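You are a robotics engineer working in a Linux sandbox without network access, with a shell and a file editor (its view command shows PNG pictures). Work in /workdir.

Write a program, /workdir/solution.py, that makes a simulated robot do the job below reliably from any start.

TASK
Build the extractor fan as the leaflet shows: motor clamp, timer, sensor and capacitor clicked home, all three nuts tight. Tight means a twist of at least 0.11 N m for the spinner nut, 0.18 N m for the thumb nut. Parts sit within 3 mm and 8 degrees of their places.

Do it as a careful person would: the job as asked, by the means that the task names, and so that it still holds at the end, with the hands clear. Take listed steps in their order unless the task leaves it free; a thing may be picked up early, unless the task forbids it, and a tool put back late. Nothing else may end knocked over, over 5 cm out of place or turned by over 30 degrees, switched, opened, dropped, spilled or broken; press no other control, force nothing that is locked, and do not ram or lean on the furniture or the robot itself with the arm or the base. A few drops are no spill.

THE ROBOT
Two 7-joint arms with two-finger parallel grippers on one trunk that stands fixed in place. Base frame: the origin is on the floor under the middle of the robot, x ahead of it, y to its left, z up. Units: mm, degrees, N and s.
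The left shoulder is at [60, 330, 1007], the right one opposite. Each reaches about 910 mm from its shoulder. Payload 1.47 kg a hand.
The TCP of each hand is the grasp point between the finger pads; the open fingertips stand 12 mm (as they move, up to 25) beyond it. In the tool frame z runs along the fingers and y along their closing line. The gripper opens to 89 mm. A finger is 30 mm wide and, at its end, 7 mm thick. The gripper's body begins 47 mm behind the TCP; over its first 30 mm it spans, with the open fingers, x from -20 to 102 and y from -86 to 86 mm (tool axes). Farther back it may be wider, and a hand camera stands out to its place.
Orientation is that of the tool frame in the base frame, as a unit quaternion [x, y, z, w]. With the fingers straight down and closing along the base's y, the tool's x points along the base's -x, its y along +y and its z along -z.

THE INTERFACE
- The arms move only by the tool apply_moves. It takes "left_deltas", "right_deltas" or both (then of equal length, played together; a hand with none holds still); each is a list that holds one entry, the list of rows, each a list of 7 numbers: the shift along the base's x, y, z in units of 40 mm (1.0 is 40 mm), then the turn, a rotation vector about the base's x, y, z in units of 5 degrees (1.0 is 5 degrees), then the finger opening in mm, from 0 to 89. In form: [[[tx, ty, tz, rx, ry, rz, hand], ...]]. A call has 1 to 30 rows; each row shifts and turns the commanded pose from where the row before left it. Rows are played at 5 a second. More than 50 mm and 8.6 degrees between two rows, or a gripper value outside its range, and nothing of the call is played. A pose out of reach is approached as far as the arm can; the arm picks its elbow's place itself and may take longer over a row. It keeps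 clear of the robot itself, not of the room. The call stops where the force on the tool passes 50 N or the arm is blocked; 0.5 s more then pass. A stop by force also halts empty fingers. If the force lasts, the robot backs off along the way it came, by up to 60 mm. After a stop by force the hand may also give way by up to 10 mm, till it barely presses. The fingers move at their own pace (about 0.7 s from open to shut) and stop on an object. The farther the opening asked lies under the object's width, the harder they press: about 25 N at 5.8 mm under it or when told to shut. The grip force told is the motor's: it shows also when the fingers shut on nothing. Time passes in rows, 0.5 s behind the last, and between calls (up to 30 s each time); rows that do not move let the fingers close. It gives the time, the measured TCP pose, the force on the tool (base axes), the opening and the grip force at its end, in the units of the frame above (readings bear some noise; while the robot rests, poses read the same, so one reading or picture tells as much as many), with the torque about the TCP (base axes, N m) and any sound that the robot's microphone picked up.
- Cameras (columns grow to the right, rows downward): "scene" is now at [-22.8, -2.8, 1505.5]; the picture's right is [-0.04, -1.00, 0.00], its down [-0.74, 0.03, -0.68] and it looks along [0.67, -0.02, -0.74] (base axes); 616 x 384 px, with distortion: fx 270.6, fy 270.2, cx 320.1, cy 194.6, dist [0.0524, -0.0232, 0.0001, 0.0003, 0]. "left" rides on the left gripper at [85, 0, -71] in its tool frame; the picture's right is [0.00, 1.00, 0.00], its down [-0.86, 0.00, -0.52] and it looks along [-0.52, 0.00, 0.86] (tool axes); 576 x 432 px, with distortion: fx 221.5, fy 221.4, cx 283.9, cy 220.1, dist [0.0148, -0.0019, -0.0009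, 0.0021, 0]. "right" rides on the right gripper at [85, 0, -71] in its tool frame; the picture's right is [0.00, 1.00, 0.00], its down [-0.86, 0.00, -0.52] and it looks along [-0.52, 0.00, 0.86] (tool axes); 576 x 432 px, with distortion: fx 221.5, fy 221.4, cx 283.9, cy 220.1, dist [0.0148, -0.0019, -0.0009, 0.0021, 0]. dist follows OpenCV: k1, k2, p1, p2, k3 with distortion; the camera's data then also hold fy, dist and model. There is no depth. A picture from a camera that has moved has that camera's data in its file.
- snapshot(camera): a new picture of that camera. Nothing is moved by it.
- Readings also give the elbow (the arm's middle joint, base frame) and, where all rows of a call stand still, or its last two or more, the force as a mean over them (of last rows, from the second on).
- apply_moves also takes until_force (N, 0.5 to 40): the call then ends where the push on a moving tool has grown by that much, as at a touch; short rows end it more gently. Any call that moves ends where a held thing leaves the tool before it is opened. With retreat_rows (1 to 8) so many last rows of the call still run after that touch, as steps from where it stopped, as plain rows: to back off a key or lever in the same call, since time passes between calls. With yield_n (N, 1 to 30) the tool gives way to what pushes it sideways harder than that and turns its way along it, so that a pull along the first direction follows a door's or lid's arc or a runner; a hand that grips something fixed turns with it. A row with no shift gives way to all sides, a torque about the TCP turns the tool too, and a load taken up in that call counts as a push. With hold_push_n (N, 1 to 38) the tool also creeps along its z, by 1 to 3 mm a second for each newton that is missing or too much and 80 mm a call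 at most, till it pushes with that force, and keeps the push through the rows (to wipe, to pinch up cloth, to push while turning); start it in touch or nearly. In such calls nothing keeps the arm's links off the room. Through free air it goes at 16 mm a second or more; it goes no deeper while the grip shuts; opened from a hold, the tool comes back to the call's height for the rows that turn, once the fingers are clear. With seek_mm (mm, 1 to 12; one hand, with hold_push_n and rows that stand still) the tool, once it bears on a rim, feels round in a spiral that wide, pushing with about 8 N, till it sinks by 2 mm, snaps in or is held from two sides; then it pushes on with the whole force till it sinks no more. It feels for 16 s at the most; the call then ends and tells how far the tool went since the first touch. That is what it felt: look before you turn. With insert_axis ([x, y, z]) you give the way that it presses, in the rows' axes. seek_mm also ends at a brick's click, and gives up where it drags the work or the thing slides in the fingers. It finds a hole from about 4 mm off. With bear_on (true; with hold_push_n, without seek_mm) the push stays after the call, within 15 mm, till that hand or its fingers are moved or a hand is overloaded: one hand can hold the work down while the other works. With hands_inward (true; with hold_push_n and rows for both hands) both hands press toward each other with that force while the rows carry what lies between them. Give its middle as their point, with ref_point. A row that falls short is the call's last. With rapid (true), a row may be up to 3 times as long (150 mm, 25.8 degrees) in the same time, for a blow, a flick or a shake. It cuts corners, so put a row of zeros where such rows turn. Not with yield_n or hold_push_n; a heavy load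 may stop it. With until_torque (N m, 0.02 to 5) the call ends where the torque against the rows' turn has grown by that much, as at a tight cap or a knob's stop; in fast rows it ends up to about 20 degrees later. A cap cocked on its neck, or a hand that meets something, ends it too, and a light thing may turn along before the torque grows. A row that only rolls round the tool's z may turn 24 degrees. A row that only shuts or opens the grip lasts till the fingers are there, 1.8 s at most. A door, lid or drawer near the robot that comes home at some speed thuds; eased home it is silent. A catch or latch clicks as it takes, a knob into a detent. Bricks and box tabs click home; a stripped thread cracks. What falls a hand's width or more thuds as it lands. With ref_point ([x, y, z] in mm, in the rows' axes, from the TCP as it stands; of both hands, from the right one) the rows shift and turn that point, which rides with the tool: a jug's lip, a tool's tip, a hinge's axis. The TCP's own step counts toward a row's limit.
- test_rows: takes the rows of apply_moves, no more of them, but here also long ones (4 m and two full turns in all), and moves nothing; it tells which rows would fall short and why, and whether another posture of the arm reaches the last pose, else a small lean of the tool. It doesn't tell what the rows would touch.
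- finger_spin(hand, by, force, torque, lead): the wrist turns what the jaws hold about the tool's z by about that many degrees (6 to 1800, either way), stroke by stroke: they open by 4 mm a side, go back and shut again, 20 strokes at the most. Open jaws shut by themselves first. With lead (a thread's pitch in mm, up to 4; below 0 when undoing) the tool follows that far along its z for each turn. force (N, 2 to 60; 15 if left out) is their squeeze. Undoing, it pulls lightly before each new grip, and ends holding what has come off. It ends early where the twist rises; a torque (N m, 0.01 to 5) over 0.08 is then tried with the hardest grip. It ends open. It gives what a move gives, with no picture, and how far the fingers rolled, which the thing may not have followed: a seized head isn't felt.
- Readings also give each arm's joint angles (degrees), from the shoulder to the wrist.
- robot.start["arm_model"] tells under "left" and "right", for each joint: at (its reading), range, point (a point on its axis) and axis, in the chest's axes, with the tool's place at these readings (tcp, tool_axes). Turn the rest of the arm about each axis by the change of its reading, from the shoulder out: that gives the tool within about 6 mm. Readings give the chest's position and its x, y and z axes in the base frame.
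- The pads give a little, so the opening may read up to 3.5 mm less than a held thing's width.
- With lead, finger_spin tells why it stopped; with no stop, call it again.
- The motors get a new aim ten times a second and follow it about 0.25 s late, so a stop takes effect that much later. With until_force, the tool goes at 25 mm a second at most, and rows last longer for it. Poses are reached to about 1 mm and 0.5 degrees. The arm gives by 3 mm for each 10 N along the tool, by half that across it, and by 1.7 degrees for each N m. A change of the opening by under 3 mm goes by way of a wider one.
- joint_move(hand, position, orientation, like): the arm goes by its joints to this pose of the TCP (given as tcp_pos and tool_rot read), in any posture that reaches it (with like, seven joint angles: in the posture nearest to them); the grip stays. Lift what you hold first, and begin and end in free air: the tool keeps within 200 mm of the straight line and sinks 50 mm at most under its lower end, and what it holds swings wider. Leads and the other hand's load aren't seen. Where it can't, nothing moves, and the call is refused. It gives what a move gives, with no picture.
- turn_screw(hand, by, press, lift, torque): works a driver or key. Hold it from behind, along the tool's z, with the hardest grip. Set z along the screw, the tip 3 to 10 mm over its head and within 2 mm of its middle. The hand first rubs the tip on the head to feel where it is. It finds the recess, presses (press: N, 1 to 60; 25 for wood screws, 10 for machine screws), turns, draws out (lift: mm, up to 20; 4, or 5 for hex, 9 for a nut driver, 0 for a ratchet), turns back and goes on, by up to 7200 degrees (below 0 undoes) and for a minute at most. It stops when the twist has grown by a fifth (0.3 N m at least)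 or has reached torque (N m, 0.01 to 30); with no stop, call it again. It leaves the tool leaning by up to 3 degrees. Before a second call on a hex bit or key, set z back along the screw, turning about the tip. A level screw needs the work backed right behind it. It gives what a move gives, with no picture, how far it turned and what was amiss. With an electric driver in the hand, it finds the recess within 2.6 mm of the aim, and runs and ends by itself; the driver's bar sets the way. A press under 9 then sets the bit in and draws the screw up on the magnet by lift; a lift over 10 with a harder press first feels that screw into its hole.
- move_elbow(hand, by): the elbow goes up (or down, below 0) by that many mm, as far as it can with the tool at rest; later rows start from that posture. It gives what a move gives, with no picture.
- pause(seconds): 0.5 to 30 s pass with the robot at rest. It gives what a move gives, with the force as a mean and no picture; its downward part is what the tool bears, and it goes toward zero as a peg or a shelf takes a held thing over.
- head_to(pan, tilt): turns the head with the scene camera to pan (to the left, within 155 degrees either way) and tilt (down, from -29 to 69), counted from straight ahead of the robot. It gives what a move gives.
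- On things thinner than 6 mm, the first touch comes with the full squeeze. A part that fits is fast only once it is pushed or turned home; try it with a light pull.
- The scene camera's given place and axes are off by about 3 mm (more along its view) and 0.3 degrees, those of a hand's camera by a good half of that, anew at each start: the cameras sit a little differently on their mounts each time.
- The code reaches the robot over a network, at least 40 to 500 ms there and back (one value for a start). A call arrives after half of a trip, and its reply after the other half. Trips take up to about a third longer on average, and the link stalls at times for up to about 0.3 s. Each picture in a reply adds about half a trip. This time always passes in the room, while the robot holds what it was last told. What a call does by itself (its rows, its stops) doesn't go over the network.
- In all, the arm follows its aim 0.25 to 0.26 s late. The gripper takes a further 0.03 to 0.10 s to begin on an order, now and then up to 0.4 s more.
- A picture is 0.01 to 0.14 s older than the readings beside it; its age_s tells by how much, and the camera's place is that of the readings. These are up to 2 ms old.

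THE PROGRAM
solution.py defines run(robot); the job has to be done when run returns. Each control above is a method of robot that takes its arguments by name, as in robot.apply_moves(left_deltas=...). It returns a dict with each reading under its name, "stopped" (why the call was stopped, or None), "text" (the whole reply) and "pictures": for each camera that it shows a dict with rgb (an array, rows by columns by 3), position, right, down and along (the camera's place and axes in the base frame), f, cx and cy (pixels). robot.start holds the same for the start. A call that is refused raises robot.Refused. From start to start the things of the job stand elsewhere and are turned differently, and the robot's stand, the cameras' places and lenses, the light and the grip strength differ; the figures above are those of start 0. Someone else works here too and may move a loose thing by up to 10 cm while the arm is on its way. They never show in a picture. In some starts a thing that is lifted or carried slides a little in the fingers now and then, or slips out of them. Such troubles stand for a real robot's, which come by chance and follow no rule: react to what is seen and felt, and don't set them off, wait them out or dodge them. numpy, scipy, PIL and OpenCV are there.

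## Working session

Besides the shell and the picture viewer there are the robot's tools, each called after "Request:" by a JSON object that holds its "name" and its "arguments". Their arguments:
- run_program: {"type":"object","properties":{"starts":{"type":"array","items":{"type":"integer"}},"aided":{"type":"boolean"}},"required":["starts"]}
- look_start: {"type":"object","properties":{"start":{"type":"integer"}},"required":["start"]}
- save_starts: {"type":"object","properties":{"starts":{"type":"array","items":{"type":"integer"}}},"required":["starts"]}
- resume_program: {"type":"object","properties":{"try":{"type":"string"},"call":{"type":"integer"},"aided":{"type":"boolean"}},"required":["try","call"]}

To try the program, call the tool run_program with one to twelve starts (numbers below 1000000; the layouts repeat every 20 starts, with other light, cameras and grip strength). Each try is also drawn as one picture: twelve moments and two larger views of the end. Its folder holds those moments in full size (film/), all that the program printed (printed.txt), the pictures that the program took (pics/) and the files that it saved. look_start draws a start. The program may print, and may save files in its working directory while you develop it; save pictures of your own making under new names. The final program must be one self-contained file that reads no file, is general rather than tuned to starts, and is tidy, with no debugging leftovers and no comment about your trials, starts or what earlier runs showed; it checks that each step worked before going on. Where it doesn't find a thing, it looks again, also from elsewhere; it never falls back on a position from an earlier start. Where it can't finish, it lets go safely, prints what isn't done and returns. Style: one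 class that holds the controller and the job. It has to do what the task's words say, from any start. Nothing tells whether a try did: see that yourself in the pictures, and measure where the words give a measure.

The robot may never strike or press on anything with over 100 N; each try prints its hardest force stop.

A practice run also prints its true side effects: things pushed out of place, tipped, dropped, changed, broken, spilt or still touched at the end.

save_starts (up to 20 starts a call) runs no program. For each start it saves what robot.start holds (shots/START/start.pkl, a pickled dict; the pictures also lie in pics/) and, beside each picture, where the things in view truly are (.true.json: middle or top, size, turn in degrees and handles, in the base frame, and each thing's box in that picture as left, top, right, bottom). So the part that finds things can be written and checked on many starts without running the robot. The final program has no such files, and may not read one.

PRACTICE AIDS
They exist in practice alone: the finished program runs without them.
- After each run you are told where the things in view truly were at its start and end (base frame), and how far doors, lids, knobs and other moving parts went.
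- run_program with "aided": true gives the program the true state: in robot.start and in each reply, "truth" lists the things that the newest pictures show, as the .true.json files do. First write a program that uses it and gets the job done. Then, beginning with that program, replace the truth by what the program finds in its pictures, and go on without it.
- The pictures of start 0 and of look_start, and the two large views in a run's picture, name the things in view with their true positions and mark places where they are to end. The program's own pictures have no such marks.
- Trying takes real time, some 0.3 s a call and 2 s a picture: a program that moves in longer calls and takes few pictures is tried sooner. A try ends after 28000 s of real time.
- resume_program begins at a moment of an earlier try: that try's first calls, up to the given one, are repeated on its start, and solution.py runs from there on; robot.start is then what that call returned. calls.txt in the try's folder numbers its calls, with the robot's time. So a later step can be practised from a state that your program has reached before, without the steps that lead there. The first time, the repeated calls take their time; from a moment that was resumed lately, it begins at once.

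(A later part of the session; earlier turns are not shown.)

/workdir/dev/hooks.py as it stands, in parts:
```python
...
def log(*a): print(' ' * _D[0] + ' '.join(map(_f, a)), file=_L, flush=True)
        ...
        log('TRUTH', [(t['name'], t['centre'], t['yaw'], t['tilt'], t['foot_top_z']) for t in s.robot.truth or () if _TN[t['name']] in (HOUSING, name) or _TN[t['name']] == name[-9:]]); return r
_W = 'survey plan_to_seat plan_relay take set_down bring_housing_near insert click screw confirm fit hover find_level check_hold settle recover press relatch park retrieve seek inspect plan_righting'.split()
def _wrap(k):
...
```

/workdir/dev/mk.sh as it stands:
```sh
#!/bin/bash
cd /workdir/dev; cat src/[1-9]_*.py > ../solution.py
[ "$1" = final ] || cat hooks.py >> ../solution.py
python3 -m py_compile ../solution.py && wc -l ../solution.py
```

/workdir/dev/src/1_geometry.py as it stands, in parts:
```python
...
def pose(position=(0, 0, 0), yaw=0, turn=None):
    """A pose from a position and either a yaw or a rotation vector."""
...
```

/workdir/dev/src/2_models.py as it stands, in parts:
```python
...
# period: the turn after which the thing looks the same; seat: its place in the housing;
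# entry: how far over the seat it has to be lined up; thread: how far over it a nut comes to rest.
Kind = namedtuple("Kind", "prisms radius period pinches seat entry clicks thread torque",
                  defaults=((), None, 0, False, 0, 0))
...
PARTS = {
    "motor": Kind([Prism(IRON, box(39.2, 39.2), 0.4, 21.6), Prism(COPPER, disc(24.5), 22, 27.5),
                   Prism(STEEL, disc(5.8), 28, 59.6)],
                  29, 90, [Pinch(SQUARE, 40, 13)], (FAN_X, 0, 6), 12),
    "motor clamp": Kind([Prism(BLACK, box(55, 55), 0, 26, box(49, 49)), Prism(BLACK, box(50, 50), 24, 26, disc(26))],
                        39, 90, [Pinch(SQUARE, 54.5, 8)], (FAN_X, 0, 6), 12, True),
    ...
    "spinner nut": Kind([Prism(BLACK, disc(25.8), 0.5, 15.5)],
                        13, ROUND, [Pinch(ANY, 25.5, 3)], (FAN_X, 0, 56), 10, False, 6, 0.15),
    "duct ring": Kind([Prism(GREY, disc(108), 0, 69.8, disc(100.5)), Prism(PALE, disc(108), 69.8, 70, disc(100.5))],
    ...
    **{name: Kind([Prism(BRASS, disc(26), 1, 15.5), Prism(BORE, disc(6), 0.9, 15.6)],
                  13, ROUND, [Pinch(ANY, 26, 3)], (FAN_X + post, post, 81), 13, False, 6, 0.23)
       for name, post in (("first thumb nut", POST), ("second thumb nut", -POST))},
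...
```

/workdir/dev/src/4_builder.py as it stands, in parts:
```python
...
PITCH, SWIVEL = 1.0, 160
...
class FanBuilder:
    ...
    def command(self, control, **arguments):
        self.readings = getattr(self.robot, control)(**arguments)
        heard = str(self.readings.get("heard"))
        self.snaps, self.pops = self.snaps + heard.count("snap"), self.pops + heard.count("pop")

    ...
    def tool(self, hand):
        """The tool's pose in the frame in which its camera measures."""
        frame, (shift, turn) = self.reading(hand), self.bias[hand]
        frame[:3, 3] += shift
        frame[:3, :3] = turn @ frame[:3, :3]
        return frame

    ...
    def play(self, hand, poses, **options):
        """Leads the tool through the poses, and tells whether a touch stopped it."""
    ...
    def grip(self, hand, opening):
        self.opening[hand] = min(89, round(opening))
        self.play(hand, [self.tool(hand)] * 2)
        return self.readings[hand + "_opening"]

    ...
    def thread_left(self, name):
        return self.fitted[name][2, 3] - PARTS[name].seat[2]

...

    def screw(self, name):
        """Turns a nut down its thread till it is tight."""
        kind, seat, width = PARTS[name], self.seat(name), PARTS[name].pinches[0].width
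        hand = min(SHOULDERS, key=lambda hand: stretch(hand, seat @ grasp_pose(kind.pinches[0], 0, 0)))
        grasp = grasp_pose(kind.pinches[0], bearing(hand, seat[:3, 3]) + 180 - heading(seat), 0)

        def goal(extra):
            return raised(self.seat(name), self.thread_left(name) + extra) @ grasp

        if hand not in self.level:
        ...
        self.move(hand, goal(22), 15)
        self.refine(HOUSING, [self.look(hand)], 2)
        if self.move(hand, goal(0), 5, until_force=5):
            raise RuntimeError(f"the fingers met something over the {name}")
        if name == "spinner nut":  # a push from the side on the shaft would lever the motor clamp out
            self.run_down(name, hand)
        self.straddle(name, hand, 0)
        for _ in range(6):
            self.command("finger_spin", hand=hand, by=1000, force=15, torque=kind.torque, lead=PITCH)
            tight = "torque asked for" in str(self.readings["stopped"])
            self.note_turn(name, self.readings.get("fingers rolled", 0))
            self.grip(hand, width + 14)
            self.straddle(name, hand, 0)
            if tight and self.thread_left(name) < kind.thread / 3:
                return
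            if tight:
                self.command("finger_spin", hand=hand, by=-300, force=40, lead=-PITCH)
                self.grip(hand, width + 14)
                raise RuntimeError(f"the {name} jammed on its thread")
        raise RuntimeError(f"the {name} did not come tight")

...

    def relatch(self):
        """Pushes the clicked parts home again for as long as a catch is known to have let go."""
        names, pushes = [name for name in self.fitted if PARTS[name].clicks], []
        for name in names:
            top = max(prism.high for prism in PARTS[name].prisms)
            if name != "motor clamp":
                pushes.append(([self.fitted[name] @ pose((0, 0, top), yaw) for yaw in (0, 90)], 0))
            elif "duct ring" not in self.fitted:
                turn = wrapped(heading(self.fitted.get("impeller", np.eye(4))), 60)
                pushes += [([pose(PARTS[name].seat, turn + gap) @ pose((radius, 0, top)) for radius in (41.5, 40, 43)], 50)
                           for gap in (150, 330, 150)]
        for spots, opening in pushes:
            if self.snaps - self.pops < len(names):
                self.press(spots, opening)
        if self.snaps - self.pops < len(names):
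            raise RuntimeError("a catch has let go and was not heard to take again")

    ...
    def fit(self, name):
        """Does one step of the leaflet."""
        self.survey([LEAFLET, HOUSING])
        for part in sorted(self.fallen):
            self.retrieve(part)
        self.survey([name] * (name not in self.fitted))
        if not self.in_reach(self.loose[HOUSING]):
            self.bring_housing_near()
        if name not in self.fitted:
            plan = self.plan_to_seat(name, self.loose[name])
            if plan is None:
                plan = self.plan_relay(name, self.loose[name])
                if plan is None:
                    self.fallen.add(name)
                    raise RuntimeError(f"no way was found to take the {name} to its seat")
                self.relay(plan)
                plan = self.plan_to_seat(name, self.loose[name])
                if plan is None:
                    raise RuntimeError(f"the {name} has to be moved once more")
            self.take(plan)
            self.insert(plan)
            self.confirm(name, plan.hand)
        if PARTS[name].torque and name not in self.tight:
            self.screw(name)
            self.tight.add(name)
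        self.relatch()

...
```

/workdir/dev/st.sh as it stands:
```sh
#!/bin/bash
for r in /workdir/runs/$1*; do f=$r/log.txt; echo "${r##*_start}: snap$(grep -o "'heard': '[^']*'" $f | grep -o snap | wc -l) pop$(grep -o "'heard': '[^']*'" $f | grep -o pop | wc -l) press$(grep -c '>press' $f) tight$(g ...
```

```bash
cd /workdir/dev; python3 - <<'EOF'
p='src/4_builder.py'; s=open(p).read()
def rep(a,b):
    global s
    assert s.count(a)==1,(s.count(a),a)
    s=s.replace(a,b)
rep('''    def screw(self, name):
''','''    def tighten(self, name, hand):
        """Turns a nut on by small steps in a firm grip, and tells whether it bore more than its twist."""
        kind, twists, borne = PARTS[name], [0, 0], 0
        try:
            self.grip(hand, 0)
            while borne < 1.45 * kind.torque and len(twists) < 22:
                self.play(hand, [self.tool(hand) @ pose(yaw=2)])
                twists.append(self.readings[hand + "_moment"][2])
                borne = max(borne, np.mean(twists[-3:]))
        finally:
            self.grip(hand, kind.pinches[0].width + 14)
        return borne > 1.15 * kind.torque

    def screw(self, name):
''')
rep('''            self.command("finger_spin", hand=hand, by=1000, force=15, torque=kind.torque, lead=PITCH)
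            tight = "torque asked for" in str(self.readings["stopped"])
''','''            self.command("finger_spin", hand=hand, by=1000, force=15, torque=1.3 * kind.torque, lead=PITCH)
            stiff = self.readings["stopped"] is not None
''')
rep('''            if tight and self.thread_left(name) < kind.thread / 3:
                return
            if tight:
                self.command("finger_spin", hand=hand, by=-300, force=40, lead=-PITCH)
                self.grip(hand, width + 14)
                raise RuntimeError(f"the {name} jammed on its thread")
''','''            if stiff and self.thread_left(name) > kind.thread / 2:
                self.command("finger_spin", hand=hand, by=-300, force=40, lead=-PITCH)
                self.grip(hand, width + 14)
                raise RuntimeError(f"the {name} jammed on its thread")
            if stiff and self.tighten(name, hand):
                return
''')
rep('''    def relatch(self):
        """Pushes the clicked parts home again for as long as a catch is known to have let go."""
        names, pushes = [name for name in self.fitted if PARTS[name].clicks], []
        for name in names:
''','''    def relatch(self, latest):
        """Pushes the clicked parts home again, the latest first, for as long as a catch is known to be open."""
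        names, pushes = [name for name in self.fitted if PARTS[name].clicks], []
        for name in sorted(names, key=lambda name: name != latest):
''')
rep('self.relatch()','self.relatch(name)')
open(p,'w').write(s)
p='src/2_models.py'; s=open(p).read()
rep('False, 6, 0.15)','False, 6, 0.11)'); rep('False, 6, 0.23)','False, 6, 0.18)')
rep('''# entry: how far over the seat it has to be lined up; thread: how far over it a nut comes to rest.
''','''# entry: how far over the seat it has to be lined up; thread: how far over it a nut comes to rest;
# torque: the twist from which a nut counts as tight.
''')
open(p,'w').write(s)
h=open('hooks.py').read()
h=h.replace("press relatch park","press relatch tighten park")
open('hooks.py','w').write(h)
EOF
grep -h 'finge' ../runs/0[23]*/log.txt | grep -o "'stopped': '[^']*'" | sort | uniq -c; ./mk.sh
```

```text
      5 'stopped': 'it has come off its thread and is still held'
     99 'stopped': 'the twist at the wrist rose to the torque asked for'
1758 ../solution.py
```

```bash
cd /workdir/dev; grep -l 'come off its thread' ../runs/0[23]*/log.txt; f=$(grep -l 'come off its thread' ../runs/0[23]*/log.txt | tail -1); grep -E 'NUT|>screw|finge|!screw|>insert|LOW (first|second|spinner)' $f | sed 's/q\[[^]]*\]//; s/the twist at the wrist rose to the//' | cut -c1-180 | tail -32
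```

```text
../runs/022_start101/log.txt
../runs/022_start102/log.txt
../runs/022_start104/log.txt
../runs/022_start105/log.txt
../runs/022_start106/log.txt
 >insert Plan(motor left w40 g<-0.0 -2.2 38.7 y-90.0 t172.0> -> <605.1 -135.0 746.0 y-91.2 t0.0>)
 !take RuntimeError('the fingers did not close on the motor clamp')
!fit RuntimeError('the fingers did not close on the motor clamp')
 >insert Plan(motor clamp left w54.5 g<-1.9 0.0 31.8 y180.0 t172.0> -> <603.6 -135.9 746.0 y-1.3 t0.0>)
 >insert Plan(timer right w26 g<-2.3 0.0 45.7 y180.0 t172.0> -> <713.5 -92.8 746.0 y-1.2 t0.0>)
 >insert Plan(sensor right w26 g<0.0 -0.0 43.9 y180.0 t180.0> -> <712.9 -183.7 746.0 y-1.2 t0.0>)
 >insert Plan(capacitor right w22 g<0.0 -0.0 45.0 y180.0 t180.0> -> <714.1 -137.6 746.0 y73.8 t0.0>)
 >insert Plan(impeller left w30 g<-2.2 -0.6 40.5 y-165.0 t172.0> -> <606.7 -135.3 774.0 y-60.9 t0.0>)
 >insert Plan(spinner nut right w25.5 g<0.0 0.0 27.9 y-150.0 t180.0> -> <605.3 -136.7 796.0 y-16.0 t0.0>)
  LOW spinner nut <-0.2 0.2 6.1 y-14.7 t0.2> True
 >screw spinner nut
  .193 finge t424 r n0 p[604.7, -134.9, 829.6] F[0.2, -1.1, 0.1] M0.0 o25.0  {'stopped': 'it has come off its thread and is still held', 'heard': 'pop', 'fingers rolled': 21.0, 'st
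  .195 finge t487 r n0 p[604.8, -135.4, 826.9] F[-0.2, -0.4, 0.2] M0.0 o38.6  {'fingers rolled': 1000.0, 'strokes': 7}
  .197 finge t552 r n0 p[603.6, -136.3, 826.2] F[0.1, 1.0, 0.0] M-0.02 o38.3  {'fingers rolled': 1000.0, 'strokes': 7}
  .199 finge t571 r n0 p[605.7, -135.7, 826.2] F[-0.2, 0.1, 0.3] M-0.02 o39.7  {'stopped': ' torque asked for', 'fingers rolled': 141.0, 'strokes': 3}
 >insert Plan(duct ring right w5.5 g<-36.0 36.0 74.6 y-135.0 t180.0> -> <605.0 -136.9 746.0 y-15.9 t0.0>)
 >insert Plan(grille right w29.7 g<0.0 0.0 31.7 y-165.0 t180.0> -> <606.6 -135.6 816.0 y-0.8 t0.0>)
 >insert Plan(first thumb nut right w26 g<0.0 -0.0 27.9 y165.0 t180.0> -> <658.2 -85.4 821.0 y44.1 t0.0>)
  LOW first thumb nut <0.2 0.3 10.7 y44.9 t0.2> True
  LOW first thumb nut <0.0 -0.1 6.0 y44.9 t0.2> True
 >screw first thumb nut
  .280 finge t785 r n0 p[657.1, -84.8, 852.4] F[0.6, -0.1, -0.8] M-0.01 o39.6  {'fingers rolled': 1000.0, 'strokes': 7}
  .282 finge t850 r n0 p[658.0, -85.8, 851.1] F[-0.5, -0.2, -0.2] M-0.01 o39.6  {'fingers rolled': 1000.0, 'strokes': 7}
  .284 finge t878 r n0 p[657.9, -85.2, 851.4] F[-0.2, 0.6, 0.0] M0.02 o39.6  {'stopped': ' torque asked for', 'fingers rolled': 174.0, 'strokes': 4}
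  .285 finge t909 r n0 p[658.1, -85.4, 852.9] F[-0.5, -0.1, 0.9] M-0.05 o38.2  {'fingers rolled': -300.0, 'strokes': 4}
  .287 finge t939 r n0 p[658.1, -85.0, 850.1] F[-0.2, 0.5, 0.1] M0.0 o39.4  {'stopped': ' torque asked for', 'fingers rolled': 301.0, 'strokes': 4}
 >insert Plan(second thumb nut right w26 g<-2.3 0.6 29.7 y165.0 t172.0> -> <554.8 -185.8 821.0 y59.0 t0.0>)
  LOW second thumb nut <-0.6 -0.1 6.2 y59.8 t0.3> True
 >screw second thumb nut
  .314 finge t1044 r n0 p[553.7, -186.1, 852.7] F[-0.2, -0.2, -0.8] M-0.03 o38.3  {'fingers rolled': 1000.0, 'strokes': 7}
  .316 finge t1110 r n0 p[553.4, -186.5, 849.9] F[0.6, 0.0, -0.2] M0.0 o38.4  {'fingers rolled': 1000.0, 'strokes': 7}
  .318 finge t1138 r n0 p[553.4, -187.0, 849.9] F[0.7, -0.4, -0.1] M0.02 o39.8  {'stopped': ' torque asked for', 'fingers rolled': 188.0, 'strokes': 4}
```

Request:
{"name": "run_program", "arguments": {"starts": [140,141,142,144,145,146,147,148,149,150]}}

```text
start 140: the program ran to its end; ended at 1060 s after 425 calls; force stops 0; side effects: none; picture: runs/035_start140/film.png
truly, at the start (base frame, mm): fan housing middle [685.0, -146.0, 787.0], turned -92.0 degrees; fan motor middle [564.0, 22.0, 770.0], turned 174.0 degrees; impeller middle [749.0, 49.0, 751.0], turned 121.0 degrees; duct ring middle [731.0, 285.0, 775.0], turned -156.0 degrees; fan grille middle [811.0, -381.0, 751.0], turned 92.0 degrees; motor clamp middle [602.0, 184.0, 753.0], turned 175.0 degrees; timer module middle [644.0, -434.0, 758.0], turned 10.0 degrees; humidity sensor middle [539.0, -197.0, 758.0], turned 43.0 degrees; capacitor middle [779.0, -529.0, 760.0], turned 155.0 degrees; spinner nut middle [730.0, 139.0, 748.0], turned 78.0 degrees; thumb nut middle [594.0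, -308.0, 748.0], turned -153.0 degrees; thumb nut middle [694.0, -335.0, 748.0], turned 65.0 degrees
truly, at the end (base frame, mm): fan housing middle [679.0, -144.0, 787.0], turned -91.0 degrees; impeller middle [680.0, -110.0, 785.0], turned 88.0 degrees; duct ring middle [679.0, -111.0, 781.0], turned -157.0 degrees; fan grille middle [680.0, -110.0, 827.0], turned 89.0 degrees; motor clamp middle [680.0, -110.0, 759.0], turned 89.0 degrees; timer module middle [724.0, -219.0, 764.0], turned -91.0 degrees; humidity sensor middle [632.0, -217.0, 764.0], turned 89.0 degrees; capacitor middle [678.0, -218.0, 766.0], turned -176.0 degrees; spinner nut middle [680.0, -110.0, 804.0], turned 45.0 degrees; thumb nut middle [629.0, -58.0, 829.0], turned -145.0 degrees; thumb nut middle [730.0, -162.0, 829.0], turned 57.0 degrees
The fan is built.

start 141: the program ran to its end; ended at 1192 s after 489 calls; force stops 0; side effects: none; picture: runs/035_start141/film.png
truly, at the start (base frame, mm): fan housing middle [652.0, -156.0, 787.0], turned -4.0 degrees; fan motor middle [486.0, -101.0, 770.0], turned -99.0 degrees; impeller middle [501.0, 12.0, 751.0], turned 79.0 degrees; duct ring middle [551.0, 192.0, 775.0], turned 145.0 degrees; fan grille middle [689.0, -429.0, 751.0], turned -37.0 degrees; motor clamp middle [631.0, 57.0, 753.0], turned 130.0 degrees; timer module middle [442.0, -488.0, 758.0], turned 95.0 degrees; humidity sensor middle [560.0, -639.0, 758.0], turned 61.0 degrees; capacitor middle [460.0, -356.0, 760.0], turned 175.0 degrees; spinner nut middle [442.0, 114.0, 748.0], turned 8.0 degrees; thumb nut middle [521.0, -344.0, 748.0], turned -130.0 degrees; thumb nut middle [496.0, -610.0, 748.0], turned -84.0 degrees
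truly, at the end (base frame, mm): fan housing middle [648.0, -156.0, 787.0], turned -3.0 degrees; impeller middle [614.0, -154.0, 785.0], turned 56.0 degrees; duct ring middle [615.0, -154.0, 781.0], turned 132.0 degrees; fan grille middle [615.0, -153.0, 827.0], turned -3.0 degrees; motor clamp middle [614.0, -154.0, 759.0], turned 87.0 degrees; timer module middle [724.0, -114.0, 764.0], turned 177.0 degrees; humidity sensor middle [719.0, -206.0, 764.0], turned 177.0 degrees; capacitor middle [722.0, -160.0, 766.0], turned -114.0 degrees; spinner nut middle [614.0, -154.0, 804.0], turned -113.0 degrees; thumb nut middle [667.0, -106.0, 829.0], turned -122.0 degrees; thumb nut middle [560.0, -202.0, 829.0], turned -32.0 degrees
the spinner nut is not seen in its seat
the duct ring slipped out of the fingers
The fan is built.

start 142: the program ran to its end; ended at 1251 s after 449 calls; force stops 0; side effects: none; picture: runs/035_start142/film.png
truly, at the start (base frame, mm): fan housing middle [597.0, -96.0, 787.0], turned -82.0 degrees; fan motor middle [466.0, 268.0, 770.0], turned 4.0 degrees; impeller middle [677.0, 109.0, 751.0], turned -101.0 degrees; duct ring middle [704.0, 316.0, 775.0], turned -166.0 degrees; fan grille middle [747.0, -359.0, 751.0], turned 88.0 degrees; motor clamp middle [509.0, 88.0, 753.0], turned -68.0 degrees; timer module middle [546.0, -345.0, 758.0], turned -72.0 degrees; humidity sensor middle [714.0, -583.0, 758.0], turned -154.0 degrees; capacitor middle [634.0, -500.0, 760.0], turned 55.0 degrees; spinner nut middle [564.0, 221.0, 748.0], turned -133.0 degrees; thumb nut middle [776.0, -155.0, 748.0], turned 93.0 degrees; thumb nut middle [516.0, -405.0, 748.0], turned -29.0 degrees
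truly, at the end (base frame, mm): fan housing middle [597.0, -97.0, 787.0], turned -81.0 degrees; impeller middle [591.0, -63.0, 785.0], turned -143.0 degrees; duct ring middle [592.0, -64.0, 781.0], turned 157.0 degrees; fan grille middle [592.0, -63.0, 827.0], turned 99.0 degrees; motor clamp middle [592.0, -63.0, 759.0], turned -82.0 degrees; timer module middle [654.0, -163.0, 764.0], turned -81.0 degrees; humidity sensor middle [563.0, -177.0, 764.0], turned -81.0 degrees; capacitor middle [608.0, -170.0, 766.0], turned 79.0 degrees; spinner nut middle [592.0, -64.0, 804.0], turned -165.0 degrees; thumb nut middle [533.0, -21.0, 829.0], turned 6.0 degrees; thumb nut middle [650.0, -106.0, 829.0], turned -8.0 degrees
the spinner nut slipped out of the fingers
the grille slipped out of the fingers
The fan is built.

start 144: the program ran to its end; ended at 1212 s after 486 calls; force stops 0; side effects: none; picture: runs/035_start144/film.png
truly, at the start (base frame, mm): fan housing middle [657.0, -18.0, 787.0], turned 165.0 degrees; fan motor middle [584.0, 127.0, 770.0], turned -92.0 degrees; impeller middle [694.0, 194.0, 751.0], turned 64.0 degrees; duct ring middle [599.0, 420.0, 775.0], turned -173.0 degrees; fan grille middle [671.0, -247.0, 751.0], turned -67.0 degrees; motor clamp middle [533.0, 248.0, 753.0], turned -110.0 degrees; timer module middle [459.0, 43.0, 758.0], turned 56.0 degrees; humidity sensor middle [468.0, -73.0, 758.0], turned -133.0 degrees; capacitor middle [483.0, -182.0, 760.0], turned -166.0 degrees; spinner nut middle [849.0, 251.0, 748.0], turned 133.0 degrees; thumb nut middle [521.0, -319.0, 748.0], turned 109.0 degrees; thumb nut middle [521.0, -236.0, 748.0], turned 180.0 degrees
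truly, at the end (base frame, mm): fan housing middle [571.0, 2.0, 787.0], turned 150.0 degrees; impeller middle [600.0, -14.0, 785.0], turned 29.0 degrees; duct ring middle [602.0, -15.0, 781.0], turned 140.0 degrees; fan grille middle [600.0, -14.0, 827.0], turned -30.0 degrees; motor clamp middle [600.0, -15.0, 759.0], turned -120.0 degrees; timer module middle [484.0, 0.0, 764.0], turned 150.0 degrees; humidity sensor middle [530.0, 79.0, 764.0], turned -31.0 degrees; capacitor middle [507.0, 39.0, 766.0], turned -148.0 degrees; spinner nut middle [600.0, -15.0, 804.0], turned 92.0 degrees; thumb nut middle [531.0, -33.0, 829.0], turned 102.0 degrees; thumb nut middle [670.0, 4.0, 829.0], turned 160.0 degrees
the fingers did not close on the second thumb nut
the second thumb nut is not where it was
The fan is built.

start 145: the program ran to its end; ended at 1305 s after 516 calls; force stops 0; side effects: none; picture: runs/035_start145/film.png
truly, at the start (base frame, mm): fan housing middle [667.0, -162.0, 787.0], turned 1.0 degrees; fan motor middle [468.0, -35.0, 770.0], turned -2.0 degrees; impeller middle [698.0, 81.0, 751.0], turned -113.0 degrees; duct ring middle [700.0, 267.0, 775.0], turned -42.0 degrees; fan grille middle [492.0, -424.0, 751.0], turned 167.0 degrees; motor clamp middle [565.0, 172.0, 753.0], turned 154.0 degrees; timer module middle [854.0, -467.0, 758.0], turned 13.0 degrees; humidity sensor middle [653.0, -379.0, 758.0], turned 24.0 degrees; capacitor middle [475.0, -201.0, 760.0], turned -115.0 degrees; spinner nut middle [587.0, 284.0, 748.0], turned 121.0 degrees; thumb nut middle [663.0, -274.0, 748.0], turned 116.0 degrees; thumb nut middle [791.0, -317.0, 748.0], turned 118.0 degrees
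truly, at the end (base frame, mm): fan housing middle [655.0, -168.0, 787.0], turned -5.0 degrees; impeller middle [621.0, -165.0, 785.0], turned -125.0 degrees; duct ring middle [621.0, -166.0, 781.0], turned -97.0 degrees; fan grille middle [622.0, -166.0, 827.0], turned 175.0 degrees; motor clamp middle [621.0, -165.0, 759.0], turned 85.0 degrees; humidity sensor middle [725.0, -220.0, 764.0], turned -5.0 degrees; capacitor middle [729.0, -174.0, 766.0], turned -113.0 degrees; thumb nut middle [677.0, -119.0, 829.0], turned -150.0 degrees; thumb nut middle [566.0, -211.0, 829.0], turned 79.0 degrees
the timer slipped out of the fingers
the capacitor slipped out of the fingers
the duct ring has to be put in another way
The fan is built.

start 146: the program ran to its end; ended at 1071 s after 449 calls; force stops 0; side effects: none; picture: runs/035_start146/film.png
truly, at the start (base frame, mm): fan housing middle [647.0, -129.0, 787.0], turned -2.0 degrees; fan motor middle [702.0, 250.0, 770.0], turned 32.0 degrees; impeller middle [694.0, 89.0, 751.0], turned 43.0 degrees; duct ring middle [524.0, 71.0, 775.0], turned 99.0 degrees; fan grille middle [693.0, -318.0, 751.0], turned -19.0 degrees; motor clamp middle [489.0, 202.0, 753.0], turned -124.0 degrees; timer module middle [518.0, -276.0, 758.0], turned -49.0 degrees; humidity sensor middle [444.0, -549.0, 758.0], turned -175.0 degrees; capacitor middle [518.0, -374.0, 760.0], turned 153.0 degrees; spinner nut middle [465.0, -172.0, 748.0], turned 113.0 degrees; thumb nut middle [515.0, -504.0, 748.0], turned 2.0 degrees; thumb nut middle [601.0, -464.0, 748.0], turned 87.0 degrees
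truly, at the end (base frame, mm): fan housing middle [641.0, -133.0, 787.0], turned -1.0 degrees; fan motor middle [607.0, -132.0, 776.0], turned -3.0 degrees; impeller middle [606.0, -132.0, 785.0], turned -3.0 degrees; duct ring middle [607.0, -132.0, 781.0], turned 82.0 degrees; fan grille middle [607.0, -132.0, 827.0], turned -1.0 degrees; motor clamp middle [607.0, -132.0, 759.0], turned 179.0 degrees; timer module middle [716.0, -89.0, 764.0], turned -1.0 degrees; humidity sensor middle [713.0, -181.0, 764.0], turned 179.0 degrees; capacitor middle [715.0, -135.0, 766.0], turned -134.0 degrees; spinner nut middle [607.0, -132.0, 804.0], turned 72.0 degrees; thumb nut middle [554.0, -182.0, 829.0], turned 41.0 degrees; thumb nut middle [659.0, -83.0, 829.0], turned 113.0 degrees
The fan is built.

start 147: the program ran to its end; ended at 1203 s after 439 calls; force stops 0; side effects: none; picture: runs/035_start147/film.png
truly, at the start (base frame, mm): fan housing middle [674.0, -198.0, 787.0], turned -176.0 degrees; fan motor middle [516.0, 168.0, 770.0], turned -56.0 degrees; impeller middle [533.0, -12.0, 751.0], turned -45.0 degrees; duct ring middle [693.0, 202.0, 775.0], turned -83.0 degrees; fan grille middle [701.0, -411.0, 751.0], turned -163.0 degrees; motor clamp middle [470.0, -198.0, 753.0], turned -130.0 degrees; timer module middle [452.0, -321.0, 758.0], turned 142.0 degrees; humidity sensor middle [455.0, -426.0, 758.0], turned 108.0 degrees; capacitor middle [553.0, -349.0, 760.0], turned -15.0 degrees; spinner nut middle [440.0, 70.0, 748.0], turned -90.0 degrees; thumb nut middle [516.0, -290.0, 748.0], turned 23.0 degrees; thumb nut middle [536.0, -477.0, 748.0], turned -108.0 degrees
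truly, at the end (base frame, mm): fan housing middle [648.0, -212.0, 787.0], turned 180.0 degrees; impeller middle [682.0, -212.0, 785.0], turned -61.0 degrees; duct ring middle [683.0, -212.0, 781.0], turned -129.0 degrees; fan grille middle [683.0, -213.0, 827.0], turned 180.0 degrees; timer module middle [574.0, -258.0, 764.0], turned 179.0 degrees; humidity sensor middle [574.0, -166.0, 764.0], turned 180.0 degrees; capacitor middle [574.0, -212.0, 766.0], turned 61.0 degrees; spinner nut middle [682.0, -213.0, 804.0], turned -137.0 degrees; thumb nut middle [733.0, -162.0, 829.0], turned 1.0 degrees; thumb nut middle [631.0, -263.0, 829.0], turned -108.0 degrees
the fingers did not close on the motor
the motor is not where it was
The fan is built.

start 148: the program ran to its end; ended at 1054 s after 424 calls; force stops 0; side effects: none; picture: runs/035_start148/film.png
truly, at the start (base frame, mm): fan housing middle [603.0, 11.0, 787.0], turned 35.0 degrees; fan motor middle [575.0, 244.0, 770.0], turned 160.0 degrees; impeller middle [666.0, 222.0, 751.0], turned 2.0 degrees; duct ring middle [731.0, 407.0, 775.0], turned 2.0 degrees; fan grille middle [762.0, -257.0, 751.0], turned -21.0 degrees; motor clamp middle [542.0, 369.0, 753.0], turned 99.0 degrees; timer module middle [822.0, -80.0, 758.0], turned 132.0 degrees; humidity sensor middle [808.0, -393.0, 758.0], turned 38.0 degrees; capacitor middle [568.0, -228.0, 760.0], turned -69.0 degrees; spinner nut middle [501.0, 190.0, 748.0], turned -82.0 degrees; thumb nut middle [589.0, -433.0, 748.0], turned 170.0 degrees; thumb nut middle [507.0, -201.0, 748.0], turned 179.0 degrees
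truly, at the end (base frame, mm): fan housing middle [602.0, 10.0, 787.0], turned 36.0 degrees; impeller middle [574.0, -10.0, 785.0], turned -25.0 degrees; duct ring middle [574.0, -11.0, 781.0], turned -23.0 degrees; fan grille middle [575.0, -10.0, 827.0], turned 36.0 degrees; motor clamp middle [574.0, -10.0, 759.0], turned 36.0 degrees; timer module middle [635.0, 90.0, 764.0], turned -144.0 degrees; humidity sensor middle [689.0, 16.0, 764.0], turned 36.0 degrees; capacitor middle [662.0, 53.0, 766.0], turned -48.0 degrees; spinner nut middle [574.0, -10.0, 804.0], turned -121.0 degrees; thumb nut middle [586.0, 61.0, 829.0], turned -156.0 degrees; thumb nut middle [563.0, -81.0, 829.0], turned 166.0 degrees
the fingers did not close on the motor
the motor is not where it was
The fan is built.

start 149: the program ran to its end; ended at 1208 s after 446 calls; force stops 0; side effects: none; picture: runs/035_start149/film.png
truly, at the start (base frame, mm): fan housing middle [640.0, -187.0, 787.0], turned 9.0 degrees; fan motor middle [678.0, 61.0, 770.0], turned 167.0 degrees; impeller middle [524.0, 33.0, 751.0], turned -6.0 degrees; duct ring middle [683.0, 186.0, 775.0], turned 26.0 degrees; fan grille middle [744.0, -458.0, 751.0], turned 52.0 degrees; motor clamp middle [600.0, 339.0, 753.0], turned -139.0 degrees; timer module middle [679.0, -24.0, 758.0], turned -85.0 degrees; humidity sensor middle [611.0, -366.0, 758.0], turned -20.0 degrees; capacitor middle [551.0, -451.0, 760.0], turned -119.0 degrees; spinner nut middle [631.0, -58.0, 748.0], turned 56.0 degrees; thumb nut middle [553.0, -331.0, 748.0], turned -127.0 degrees; thumb nut middle [527.0, -389.0, 748.0], turned 163.0 degrees
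truly, at the end (base frame, mm): fan housing middle [638.0, -189.0, 787.0], turned 9.0 degrees; impeller middle [605.0, -194.0, 785.0], turned -52.0 degrees; duct ring middle [605.0, -195.0, 781.0], turned -25.0 degrees; fan grille middle [605.0, -195.0, 827.0], turned 9.0 degrees; motor clamp middle [605.0, -195.0, 759.0], turned 99.0 degrees; timer module middle [704.0, -132.0, 764.0], turned -170.0 degrees; humidity sensor middle [718.0, -223.0, 764.0], turned 9.0 degrees; capacitor middle [711.0, -177.0, 766.0], turned -19.0 degrees; spinner nut middle [605.0, -194.0, 804.0], turned -9.0 degrees; thumb nut middle [647.0, -136.0, 829.0], turned -61.0 degrees; thumb nut middle [562.0, -253.0, 829.0], turned 153.0 degrees
The fan is built.

start 150: the program ran to its end; ended at 1190 s after 481 calls; force stops 0; side effects: none; picture: runs/035_start150/film.png
truly, at the start (base frame, mm): fan housing middle [670.0, -72.0, 787.0], turned -80.0 degrees; fan motor middle [822.0, 77.0, 770.0], turned 19.0 degrees; impeller middle [600.0, 127.0, 751.0], turned 173.0 degrees; duct ring middle [926.0, 258.0, 775.0], turned 107.0 degrees; fan grille middle [762.0, -301.0, 751.0], turned 85.0 degrees; motor clamp middle [621.0, 421.0, 753.0], turned 20.0 degrees; timer module middle [495.0, -97.0, 758.0], turned -46.0 degrees; humidity sensor middle [574.0, -272.0, 758.0], turned -123.0 degrees; capacitor middle [517.0, -363.0, 760.0], turned -114.0 degrees; spinner nut middle [606.0, 252.0, 748.0], turned 39.0 degrees; thumb nut middle [654.0, -395.0, 748.0], turned -167.0 degrees; thumb nut middle [576.0, -362.0, 748.0], turned 142.0 degrees
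truly, at the end (base frame, mm): fan housing middle [650.0, -77.0, 787.0], turned -72.0 degrees; impeller middle [639.0, -44.0, 785.0], turned 167.0 degrees; duct ring middle [639.0, -44.0, 781.0], turned 59.0 degrees; fan grille middle [640.0, -44.0, 827.0], turned 108.0 degrees; motor clamp middle [639.0, -44.0, 759.0], turned -72.0 degrees; timer module middle [716.0, -133.0, 764.0], turned -72.0 degrees; humidity sensor middle [629.0, -161.0, 764.0], turned -72.0 degrees; capacitor middle [673.0, -147.0, 766.0], turned -96.0 degrees; spinner nut middle [639.0, -44.0, 804.0], turned 13.0 degrees; thumb nut middle [575.0, -12.0, 829.0], turned -154.0 degrees; thumb nut middle [704.0, -77.0, 829.0], turned 140.0 degrees
The fan is built.
```

```bash
cd /workdir/dev; ./st.sh 035; cat > tg.sh <<'EOF'
#!/bin/bash
for r in /workdir/runs/$1*; do awk -v s=${r##*_start} '/>tighten/{on=1; l=s" "$2":"; n=0; next} /[<!]tighten/{print l, $2, mx; on=0; mx=""} on&&/ n1 /{match($0,/ M[-0-9.]+/); l=l" "substr($0,RSTART+2,RLENGTH-2)} on&&/heard/{mx="HEARD"}' $r/log.txt | sed 's/0\././g'; done
EOF
chmod +x tg.sh; ./tg.sh 035
```

```text
140: snap4 pop0 press0 tight3 other[] feel22 Fmax31 0short real 1367 cpu 107
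141: snap4 pop0 press0 tight3 other[ 1 thud ] feel23 Fmax12 0short real 1555 cpu 152
142: snap4 pop0 press0 tight3 other[ 1 thud ] feel20 Fmax20 0short real 1559 cpu 163
144: snap4 pop0 press0 tight3 other[] feel24 Fmax14 0short real 1558 cpu 151
145: snap4 pop0 press0 tight3 other[] feel19 Fmax14 0short real 1630 cpu 156
146: snap4 pop0 press0 tight3 other[] feel24 Fmax12 0short real 1404 cpu 121
147: snap4 pop0 press0 tight3 other[] feel25 Fmax13 0short real 1495 cpu 123
148: snap4 pop0 press0 tight3 other[] feel18 Fmax11 0short real 1379 cpu 109
149: snap4 pop0 press0 tight3 other[] feel21 Fmax13 0short real 1549 cpu 106
150: snap4 pop0 press0 tight3 other[] feel25 Fmax11 0short real 1522 cpu 128
140 spinner: .02 .25 .25 True 
140 first: .2 .14 .13 .12 .02 .15 .25 .38 .36 True 
140 second: .12 .19 .31 .33 True 
141 spinner: .05 .2 .25 True 
141 first: .14 .18 .3 .34 True 
141 second: .24 .23 .25 .23 .24 .18 .15 .11 .09 .08 .06 .0 .14 .21 .32 .25 .35 True 
142 spinner: .02 .07 .14 .26 .27 True 
142 first: .08 .05 .01 .14 .14 .29 .37 True 
142 second: .13 -.03 .05 .17 .22 .31 .23 .37 True 
144 spinner: .1 .06 .22 .23 True 
144 first: .21 .24 .35 True 
144 second: .23 .17 .18 .12 .11 .02 .03 .16 .2 .27 .31 .28 True 
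145 spinner: .02 .1 .1 .08 .16 .15 .15 .17 .18 True 
145 first: .23 .31 .32 True 
145 second: .04 -.05 .16 .18 .26 .32 .33 True 
146 spinner: .14 .28 .36 True 
146 first: .12 .05 .06 .21 .23 .32 .31 True 
146 second: .2 .14 .09 .08 .05 .14 .2 .31 .32 True 
147 spinner: .1 .27 .25 True 
147 first: .29 .32 .3 True 
147 second: .13 .1 .12 .03 .11 .2 .29 .32 True 
148 spinner: .08 .18 .21 .26 True 
148 first: .11 .07 .05 .07 -.05 .12 .2 .33 .36 True 
148 second: .2 .17 .13 .13 .14 .15 .07 .0 .0 .16 .25 .27 .32 True 
149 spinner: .04 .14 .11 .09 .04 .03 .14 .23 .21 True 
149 first: .11 .06 .06 .11 .05 -.01 .12 .2 .3 .25 .17 .18 .18 .12 .18 .17 .09 .09 .02 .05 True 
149 second: .12 .17 .21 .31 .15 .19 .16 .17 .11 .12 .17 .08 .05 .07 .06 -.03 .16 .16 .23 .21 True 
150 spinner: .1 .21 .22 True 
150 first: .28 .24 .24 .16 .19 .17 .11 .14 .09 .08 .05 -.05 -.03 .1 .22 .23 .32 .21 .2 .2 True 
150 second: .17 .15 .12 .07 .03 .03 .03 .09 .16 .2 .3 .28 .25 True 
```

View /workdir/runs/035_start145/film.png

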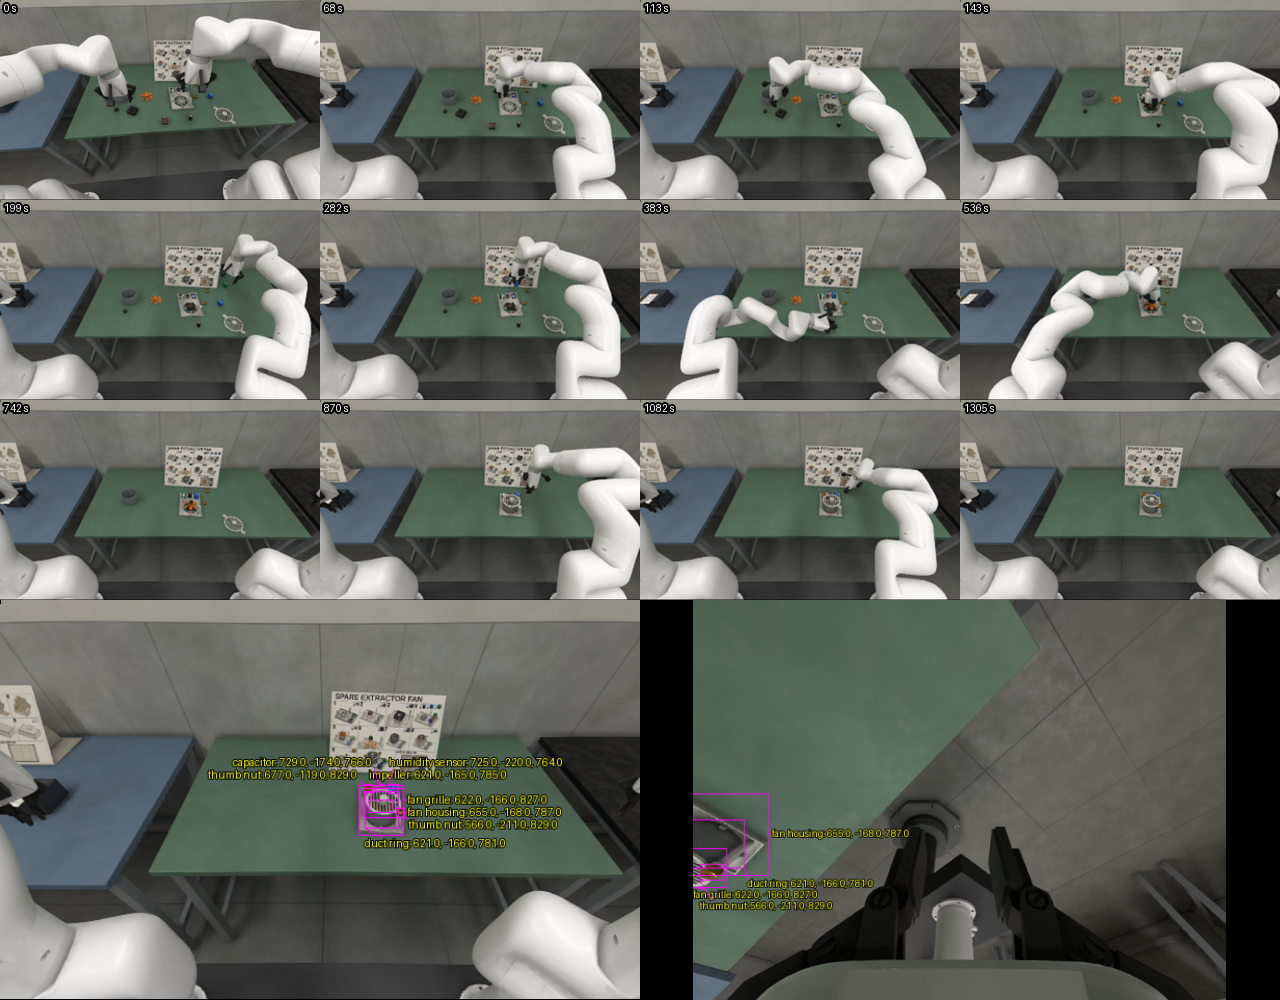

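```bash
cd /workdir/dev; rm -rf src_bak5; cp -r src src_bak5; ./mk.sh final; cp ../solution.py solution_035.py; grep -n 'log(\|pickle\|open(\|truth\|print(' ../solution.py; python3 -m pyflakes ../solution.py 2>&1 | head; awk 'length>120' ../solution.py | wc -l; awk '{ if (length>m) m=length } END {print m}' ../solution.py; grep -B22 -A6 -m1 'not seen in its seat' ../runs/035_start141/log.txt | sed 's/q\[[^]]*\]//' | cut -c1-150; grep -A3 -m1 INSPECT ../runs/035_start141/log.txt | cut -c1-200
```

```text
1650 ../solution.py
411:    ratio = np.log((colours + 4) / (table + 4))
711:            middle, *flanks = shade * np.log(sampled(view.image, spots).mean((1, 2)) + 4)
1634:                print(mishap)
1646:        print("Not done: " + ", ".join(left) if left else "The fan is built.")
python3.13: No module named pyflakes
11
125
   .146 apply t289 r n6 p[443.6, 112.9, 889.2] F[0.6, 0.6, -0.6] M-0.03 o25.6 
   .147 apply t292 r n11 p[614.1, -152.9, 887.7] F[1.3, 1.3, -0.5] M0.01 o25.6  
   look v148 right bias [-0.72, 0.34, 0.65]
   measure fan housing [-0.24, -0.05, 0.0] [0.0, 0.0, 0.02] 0.87
   hold 0.00 <613.3 -152.5 858.7 y-79.2 t0.3> []
  .149 apply t294 r n2 p[614.8, -152.5, 888.6] F[0.1, -0.2, 0.4] M0.0 o25.6 
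  .150 apply t297 r n10 p[614.9, -152.0, 845.6] F[0.3, -0.9, 0.6] M0.01 o25.6  
  look v151 right bias [-0.16, 0.73, 0.77]
  measure fan housing [0.18, 0.19, 0.0] [0.0, 0.0, 0.04] 0.83
   measure spinner nut [1.51, 0.04, -1.38] [0.09, 0.92, 0.0] 1.00
   hold 1.38 <613.4 -151.6 815.3 y-78.6 t1.1> []
   .152 apply t299 r n2 p[616.2, -152.7, 843.5] F[0.2, 0.2, -0.1] M-0.01 o25.6 
  settled [-0.12, 0.4, -4.73] [0.29, 0.18, 0.12]
  .153 apply t301 r n11 p[617.4, -153.0, 834.9] F[0.2, -0.8, 0.2] M0.0 o25.6  {'stopped': "TOUCH 7"}
  LOW spinner nut <1.3 -0.6 8.6 y-75.0 t0.3> True
  .154 apply t302 r n2 p[617.0, -153.0, 834.8] F[0.1, -0.1, 0.7] M0.02 o35.7 
 >confirm spinner nut right
   .155 apply t304 r n3 p[614.8, -153.6, 884.0] F[0.0, 0.3, 0.8] M-0.04 o35.7 
   .156 apply t305 r n2 p[617.5, -152.6, 883.5] F[-0.5, 0.2, -0.1] M-0.02 o88.9 
   look v157 right bias [-0.53, 0.37, 0.67]
   measure fan housing [0.18, -0.05, 0.0] [0.0, 0.0, -0.08] 0.87
  measure spinner nut [1.23, 0.27, -0.05] [0.0, 0.0, -0.0] 0.07
 !confirm RuntimeError('the spinner nut is not seen in its seat')
!fit RuntimeError('the spinner nut is not seen in its seat')
 .158 apply t308 r n2 p[617.7, -151.8, 894.1] F[-0.4, 0.8, 0.0] M0.0 o88.9 
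>fit spinner nut
 >retrieve spinner nut
  >seek spinner nut
   >inspect spinner nut [614.27, -152.13, 809.75] <614.3 -152.1 802.0 y-78.9 t0.0>
    INSPECT spinner nut True 166 [620.85, -154.86, 810.19] 43.36 true [] cpu 7.96
   <inspect True
   .167 apply t336 r n26 p[400.7, -681.0, 1019.3] F[-0.5, 0.0, -0.2] M0.0 o88.9 q[-74, 3, 29, 106, -2, 72, 1] 
  >plan_righting spinner nut
```

```bash
cd /workdir/dev; for n in 'spinner nut' 'thumb nut'; do echo $n; cat ../runs/03[0-5]*/log.txt ../runs/022*/log.txt | grep "LOW.*$n" | sed 's/.*<//' | awk '{print $3}' | sort -n | tr '\n' ' '; echo; done; for n in impeller 'duct ring' grille 'motor <'; do echo $n; cat ../runs/03[2-5]*/log.txt | grep "LOW $n" | sed 's/.*<//' | awk '{print $3}' | sort -n | tr '\n' ' '; echo; done; grep -B14 -m1 'has to be put in another' ../runs/035_start145/log.txt | sed 's/q\[[^]]*\]//' | cut -c1-150; grep -h -A1 'measure \(motor\|timer\|sensor\|capa\|impe\|spinn\|duct\|grille\|first\|second\)' ../runs/03[245]*/log.txt | grep -B1 '^ *hold' | grep -v '^--' | paste - - | sed 's/  */ /g; s/<.*//' | cut -c1-130
```

```text
spinner nut
5.5 5.7 5.7 5.7 5.8 5.9 5.9 5.9 6.0 6.0 6.0 6.0 6.0 6.0 6.0 6.0 6.0 6.1 6.1 6.1 6.1 6.1 6.1 6.1 6.1 6.2 6.2 6.2 6.2 6.3 6.3 6.4 6.5 7.4 7.7 8.4 8.5 8.6 8.6 9.0 
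thumb nut
4.2 4.8 5.4 5.5 5.5 5.6 5.6 5.6 5.6 5.6 5.6 5.6 5.7 5.7 5.7 5.7 5.8 5.8 5.8 5.8 5.8 5.8 5.8 5.8 5.9 5.9 5.9 5.9 5.9 5.9 6.0 6.0 6.0 6.0 6.0 6.0 6.0 6.0 6.1 6.1 6.1 6.1 6.1 6.1 6.2 6.2 6.2 6.2 6.2 6.2 6.2 6.2 6.2 6.3 6.3 6.4 6.6 7.1 7.3 7.4 7.4 7.4 7.5 7.5 7.6 7.7 7.7 7.7 7.7 7.8 7.8 7.9 8.8 10.4 10.6 10.7 10.8 10.8 10.9 10.9 10.9 11.1 11.1 11.2 11.4 11.4 11.6 11.6 11.7 11.7 11.7 11.7 11.8 11.8 11.8 11.8 11.9 11.9 11.9 12.0 12.1 12.1 12.5 12.6 13.2 13.4 
impeller
-0.3 -0.2 -0.2 -0.2 0.0 0.2 0.2 0.2 0.3 0.3 0.3 0.3 0.4 0.5 0.5 0.6 0.7 1.6 18.7 20.1 20.2 20.5 20.7 20.7 29.1 29.3 29.7 29.8 29.8 30.0 30.1 30.2 30.3 30.4 30.4 30.4 30.4 30.5 30.6 
duct ring
-0.6 -0.3 -0.2 -0.2 -0.1 -0.1 -0.0 0.2 0.2 0.2 0.3 0.3 0.3 0.3 0.4 0.4 0.5 1.1 2.7 2.8 2.9 3.4 4.2 5.9 6.4 
grille
-0.8 -0.4 -0.4 -0.1 -0.1 -0.1 -0.0 -0.0 0.0 0.0 0.1 0.2 0.2 0.2 0.3 0.5 0.7 0.8 2.7 4.8 15.8 16.1 16.1 16.1 16.2 16.4 17.0 17.9 
motor <
-0.6 -0.2 -0.1 -0.1 -0.0 -0.0 0.0 0.0 0.1 0.1 0.1 0.2 0.2 0.3 0.5 0.5 0.5 1.3 2.0 2.4 2.4 2.4 6.6 7.2 7.7 7.9 7.9 8.0 8.0 8.0 8.1 8.2 8.2 8.2 8.3 8.4 8.4 8.7 9.5 
  look v343 left bias [1.11, -0.8, 1.17]
  measure fan housing [2.8, 0.92, 0.0] [0.0, 0.0, -0.0] 0.59
 >insert Plan(duct ring left w5.5 g<0.0 50.9 74.6 y180.0 t180.0> -> <622.0 -164.7 746.0 y35.1 t0.0>)
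   .344 apply t754 l n6 p[698.7, 316.8, 936.2] F[0.1, 0.0, -0.3] M0.03 o5.3 
   .345 apply t758 l n13 p[586.3, -118.3, 934.4] F[0.2, 0.3, -1.3] M-0.01 o5.3  
   look v346 left bias [1.21, -1.09, 0.56]
   measure fan housing [0.34, -6.97, 0.0] [0.0, 0.0, -9.76] 0.66
   measure fan housing [-0.01, -0.08, 0.0] [0.0, 0.0, -0.09] 0.74
   hold 5.26 <616.2 -162.0 854.3 y35.1 t0.2> []
  .347 apply t762 l n3 p[589.1, -108.1, 938.5] F[0.4, -0.7, -0.3] M-0.02 o5.3 
  .348 apply t767 l n20 p[599.2, -116.5, 846.6] F[0.7, -0.5, -0.3] M0.01 o5.3  
  look v349 left bias [1.36, -0.71, 0.99]
  measure fan housing [0.14, -0.06, 0.0] [0.0, 0.0, -0.0] 0.64
   hold 0.00 <621.8 -164.0 766.9 y25.4 t0.2> []
 !insert RuntimeError('the duct ring has to be put in another way')
 measure impeller [-1.46, 0.18, 1.66] [0.35, -0.0, 0.13] 0.62	 hold 0.00 
 measure motor clamp [0.53, 0.25, -0.14] [0.68, -2.2, 0.08] 0.60	 hold 0.00 
 measure impeller [-2.09, 0.08, 2.1] [0.08, 0.1, 0.15] 0.69	 hold 0.00 
 measure impeller [-1.34, 0.1, 2.08] [0.23, 0.06, 0.58] 0.65	 hold 0.00 
 measure spinner nut [1.34, 0.01, -0.99] [0.03, 1.91, -0.0] 1.00	 hold 1.00 
 measure sensor [-0.42, -0.14, 0.46] [-0.18, 1.19, -0.03] 0.54	 hold 0.00 
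 measure spinner nut [1.51, 0.04, -1.38] [0.09, 0.92, 0.0] 1.00	 hold 1.38 
 measure impeller [-1.87, 0.27, 2.26] [0.53, 0.17, 0.23] 0.71	 hold 0.00 
 measure first thumb nut [0.64, -0.17, -0.83] [-0.39, 3.56, -0.0] 0.84	 hold 0.73 
 measure grille [-0.49, -0.07, -2.92] [0.23, 0.79, 3.13] 0.80	 hold 2.92 
 measure impeller [-1.59, -0.1, 1.89] [-0.29, 0.09, -0.08] 0.63	 hold 0.00 
 measure impeller [-1.54, 0.0, 2.03] [0.04, -0.03, 0.25] 0.61	 hold 0.00 
 measure impeller [-1.53, 0.01, 1.96] [0.07, -0.07, 0.24] 0.62	 hold 0.00 
 measure spinner nut [1.96, -0.08, -1.9] [-0.18, -2.02, -0.0] 1.00	 hold 1.60 
 measure duct ring [2.41, 2.31, 2.26] [2.16, -1.05, 0.0] 0.83	 hold -3.28 
```

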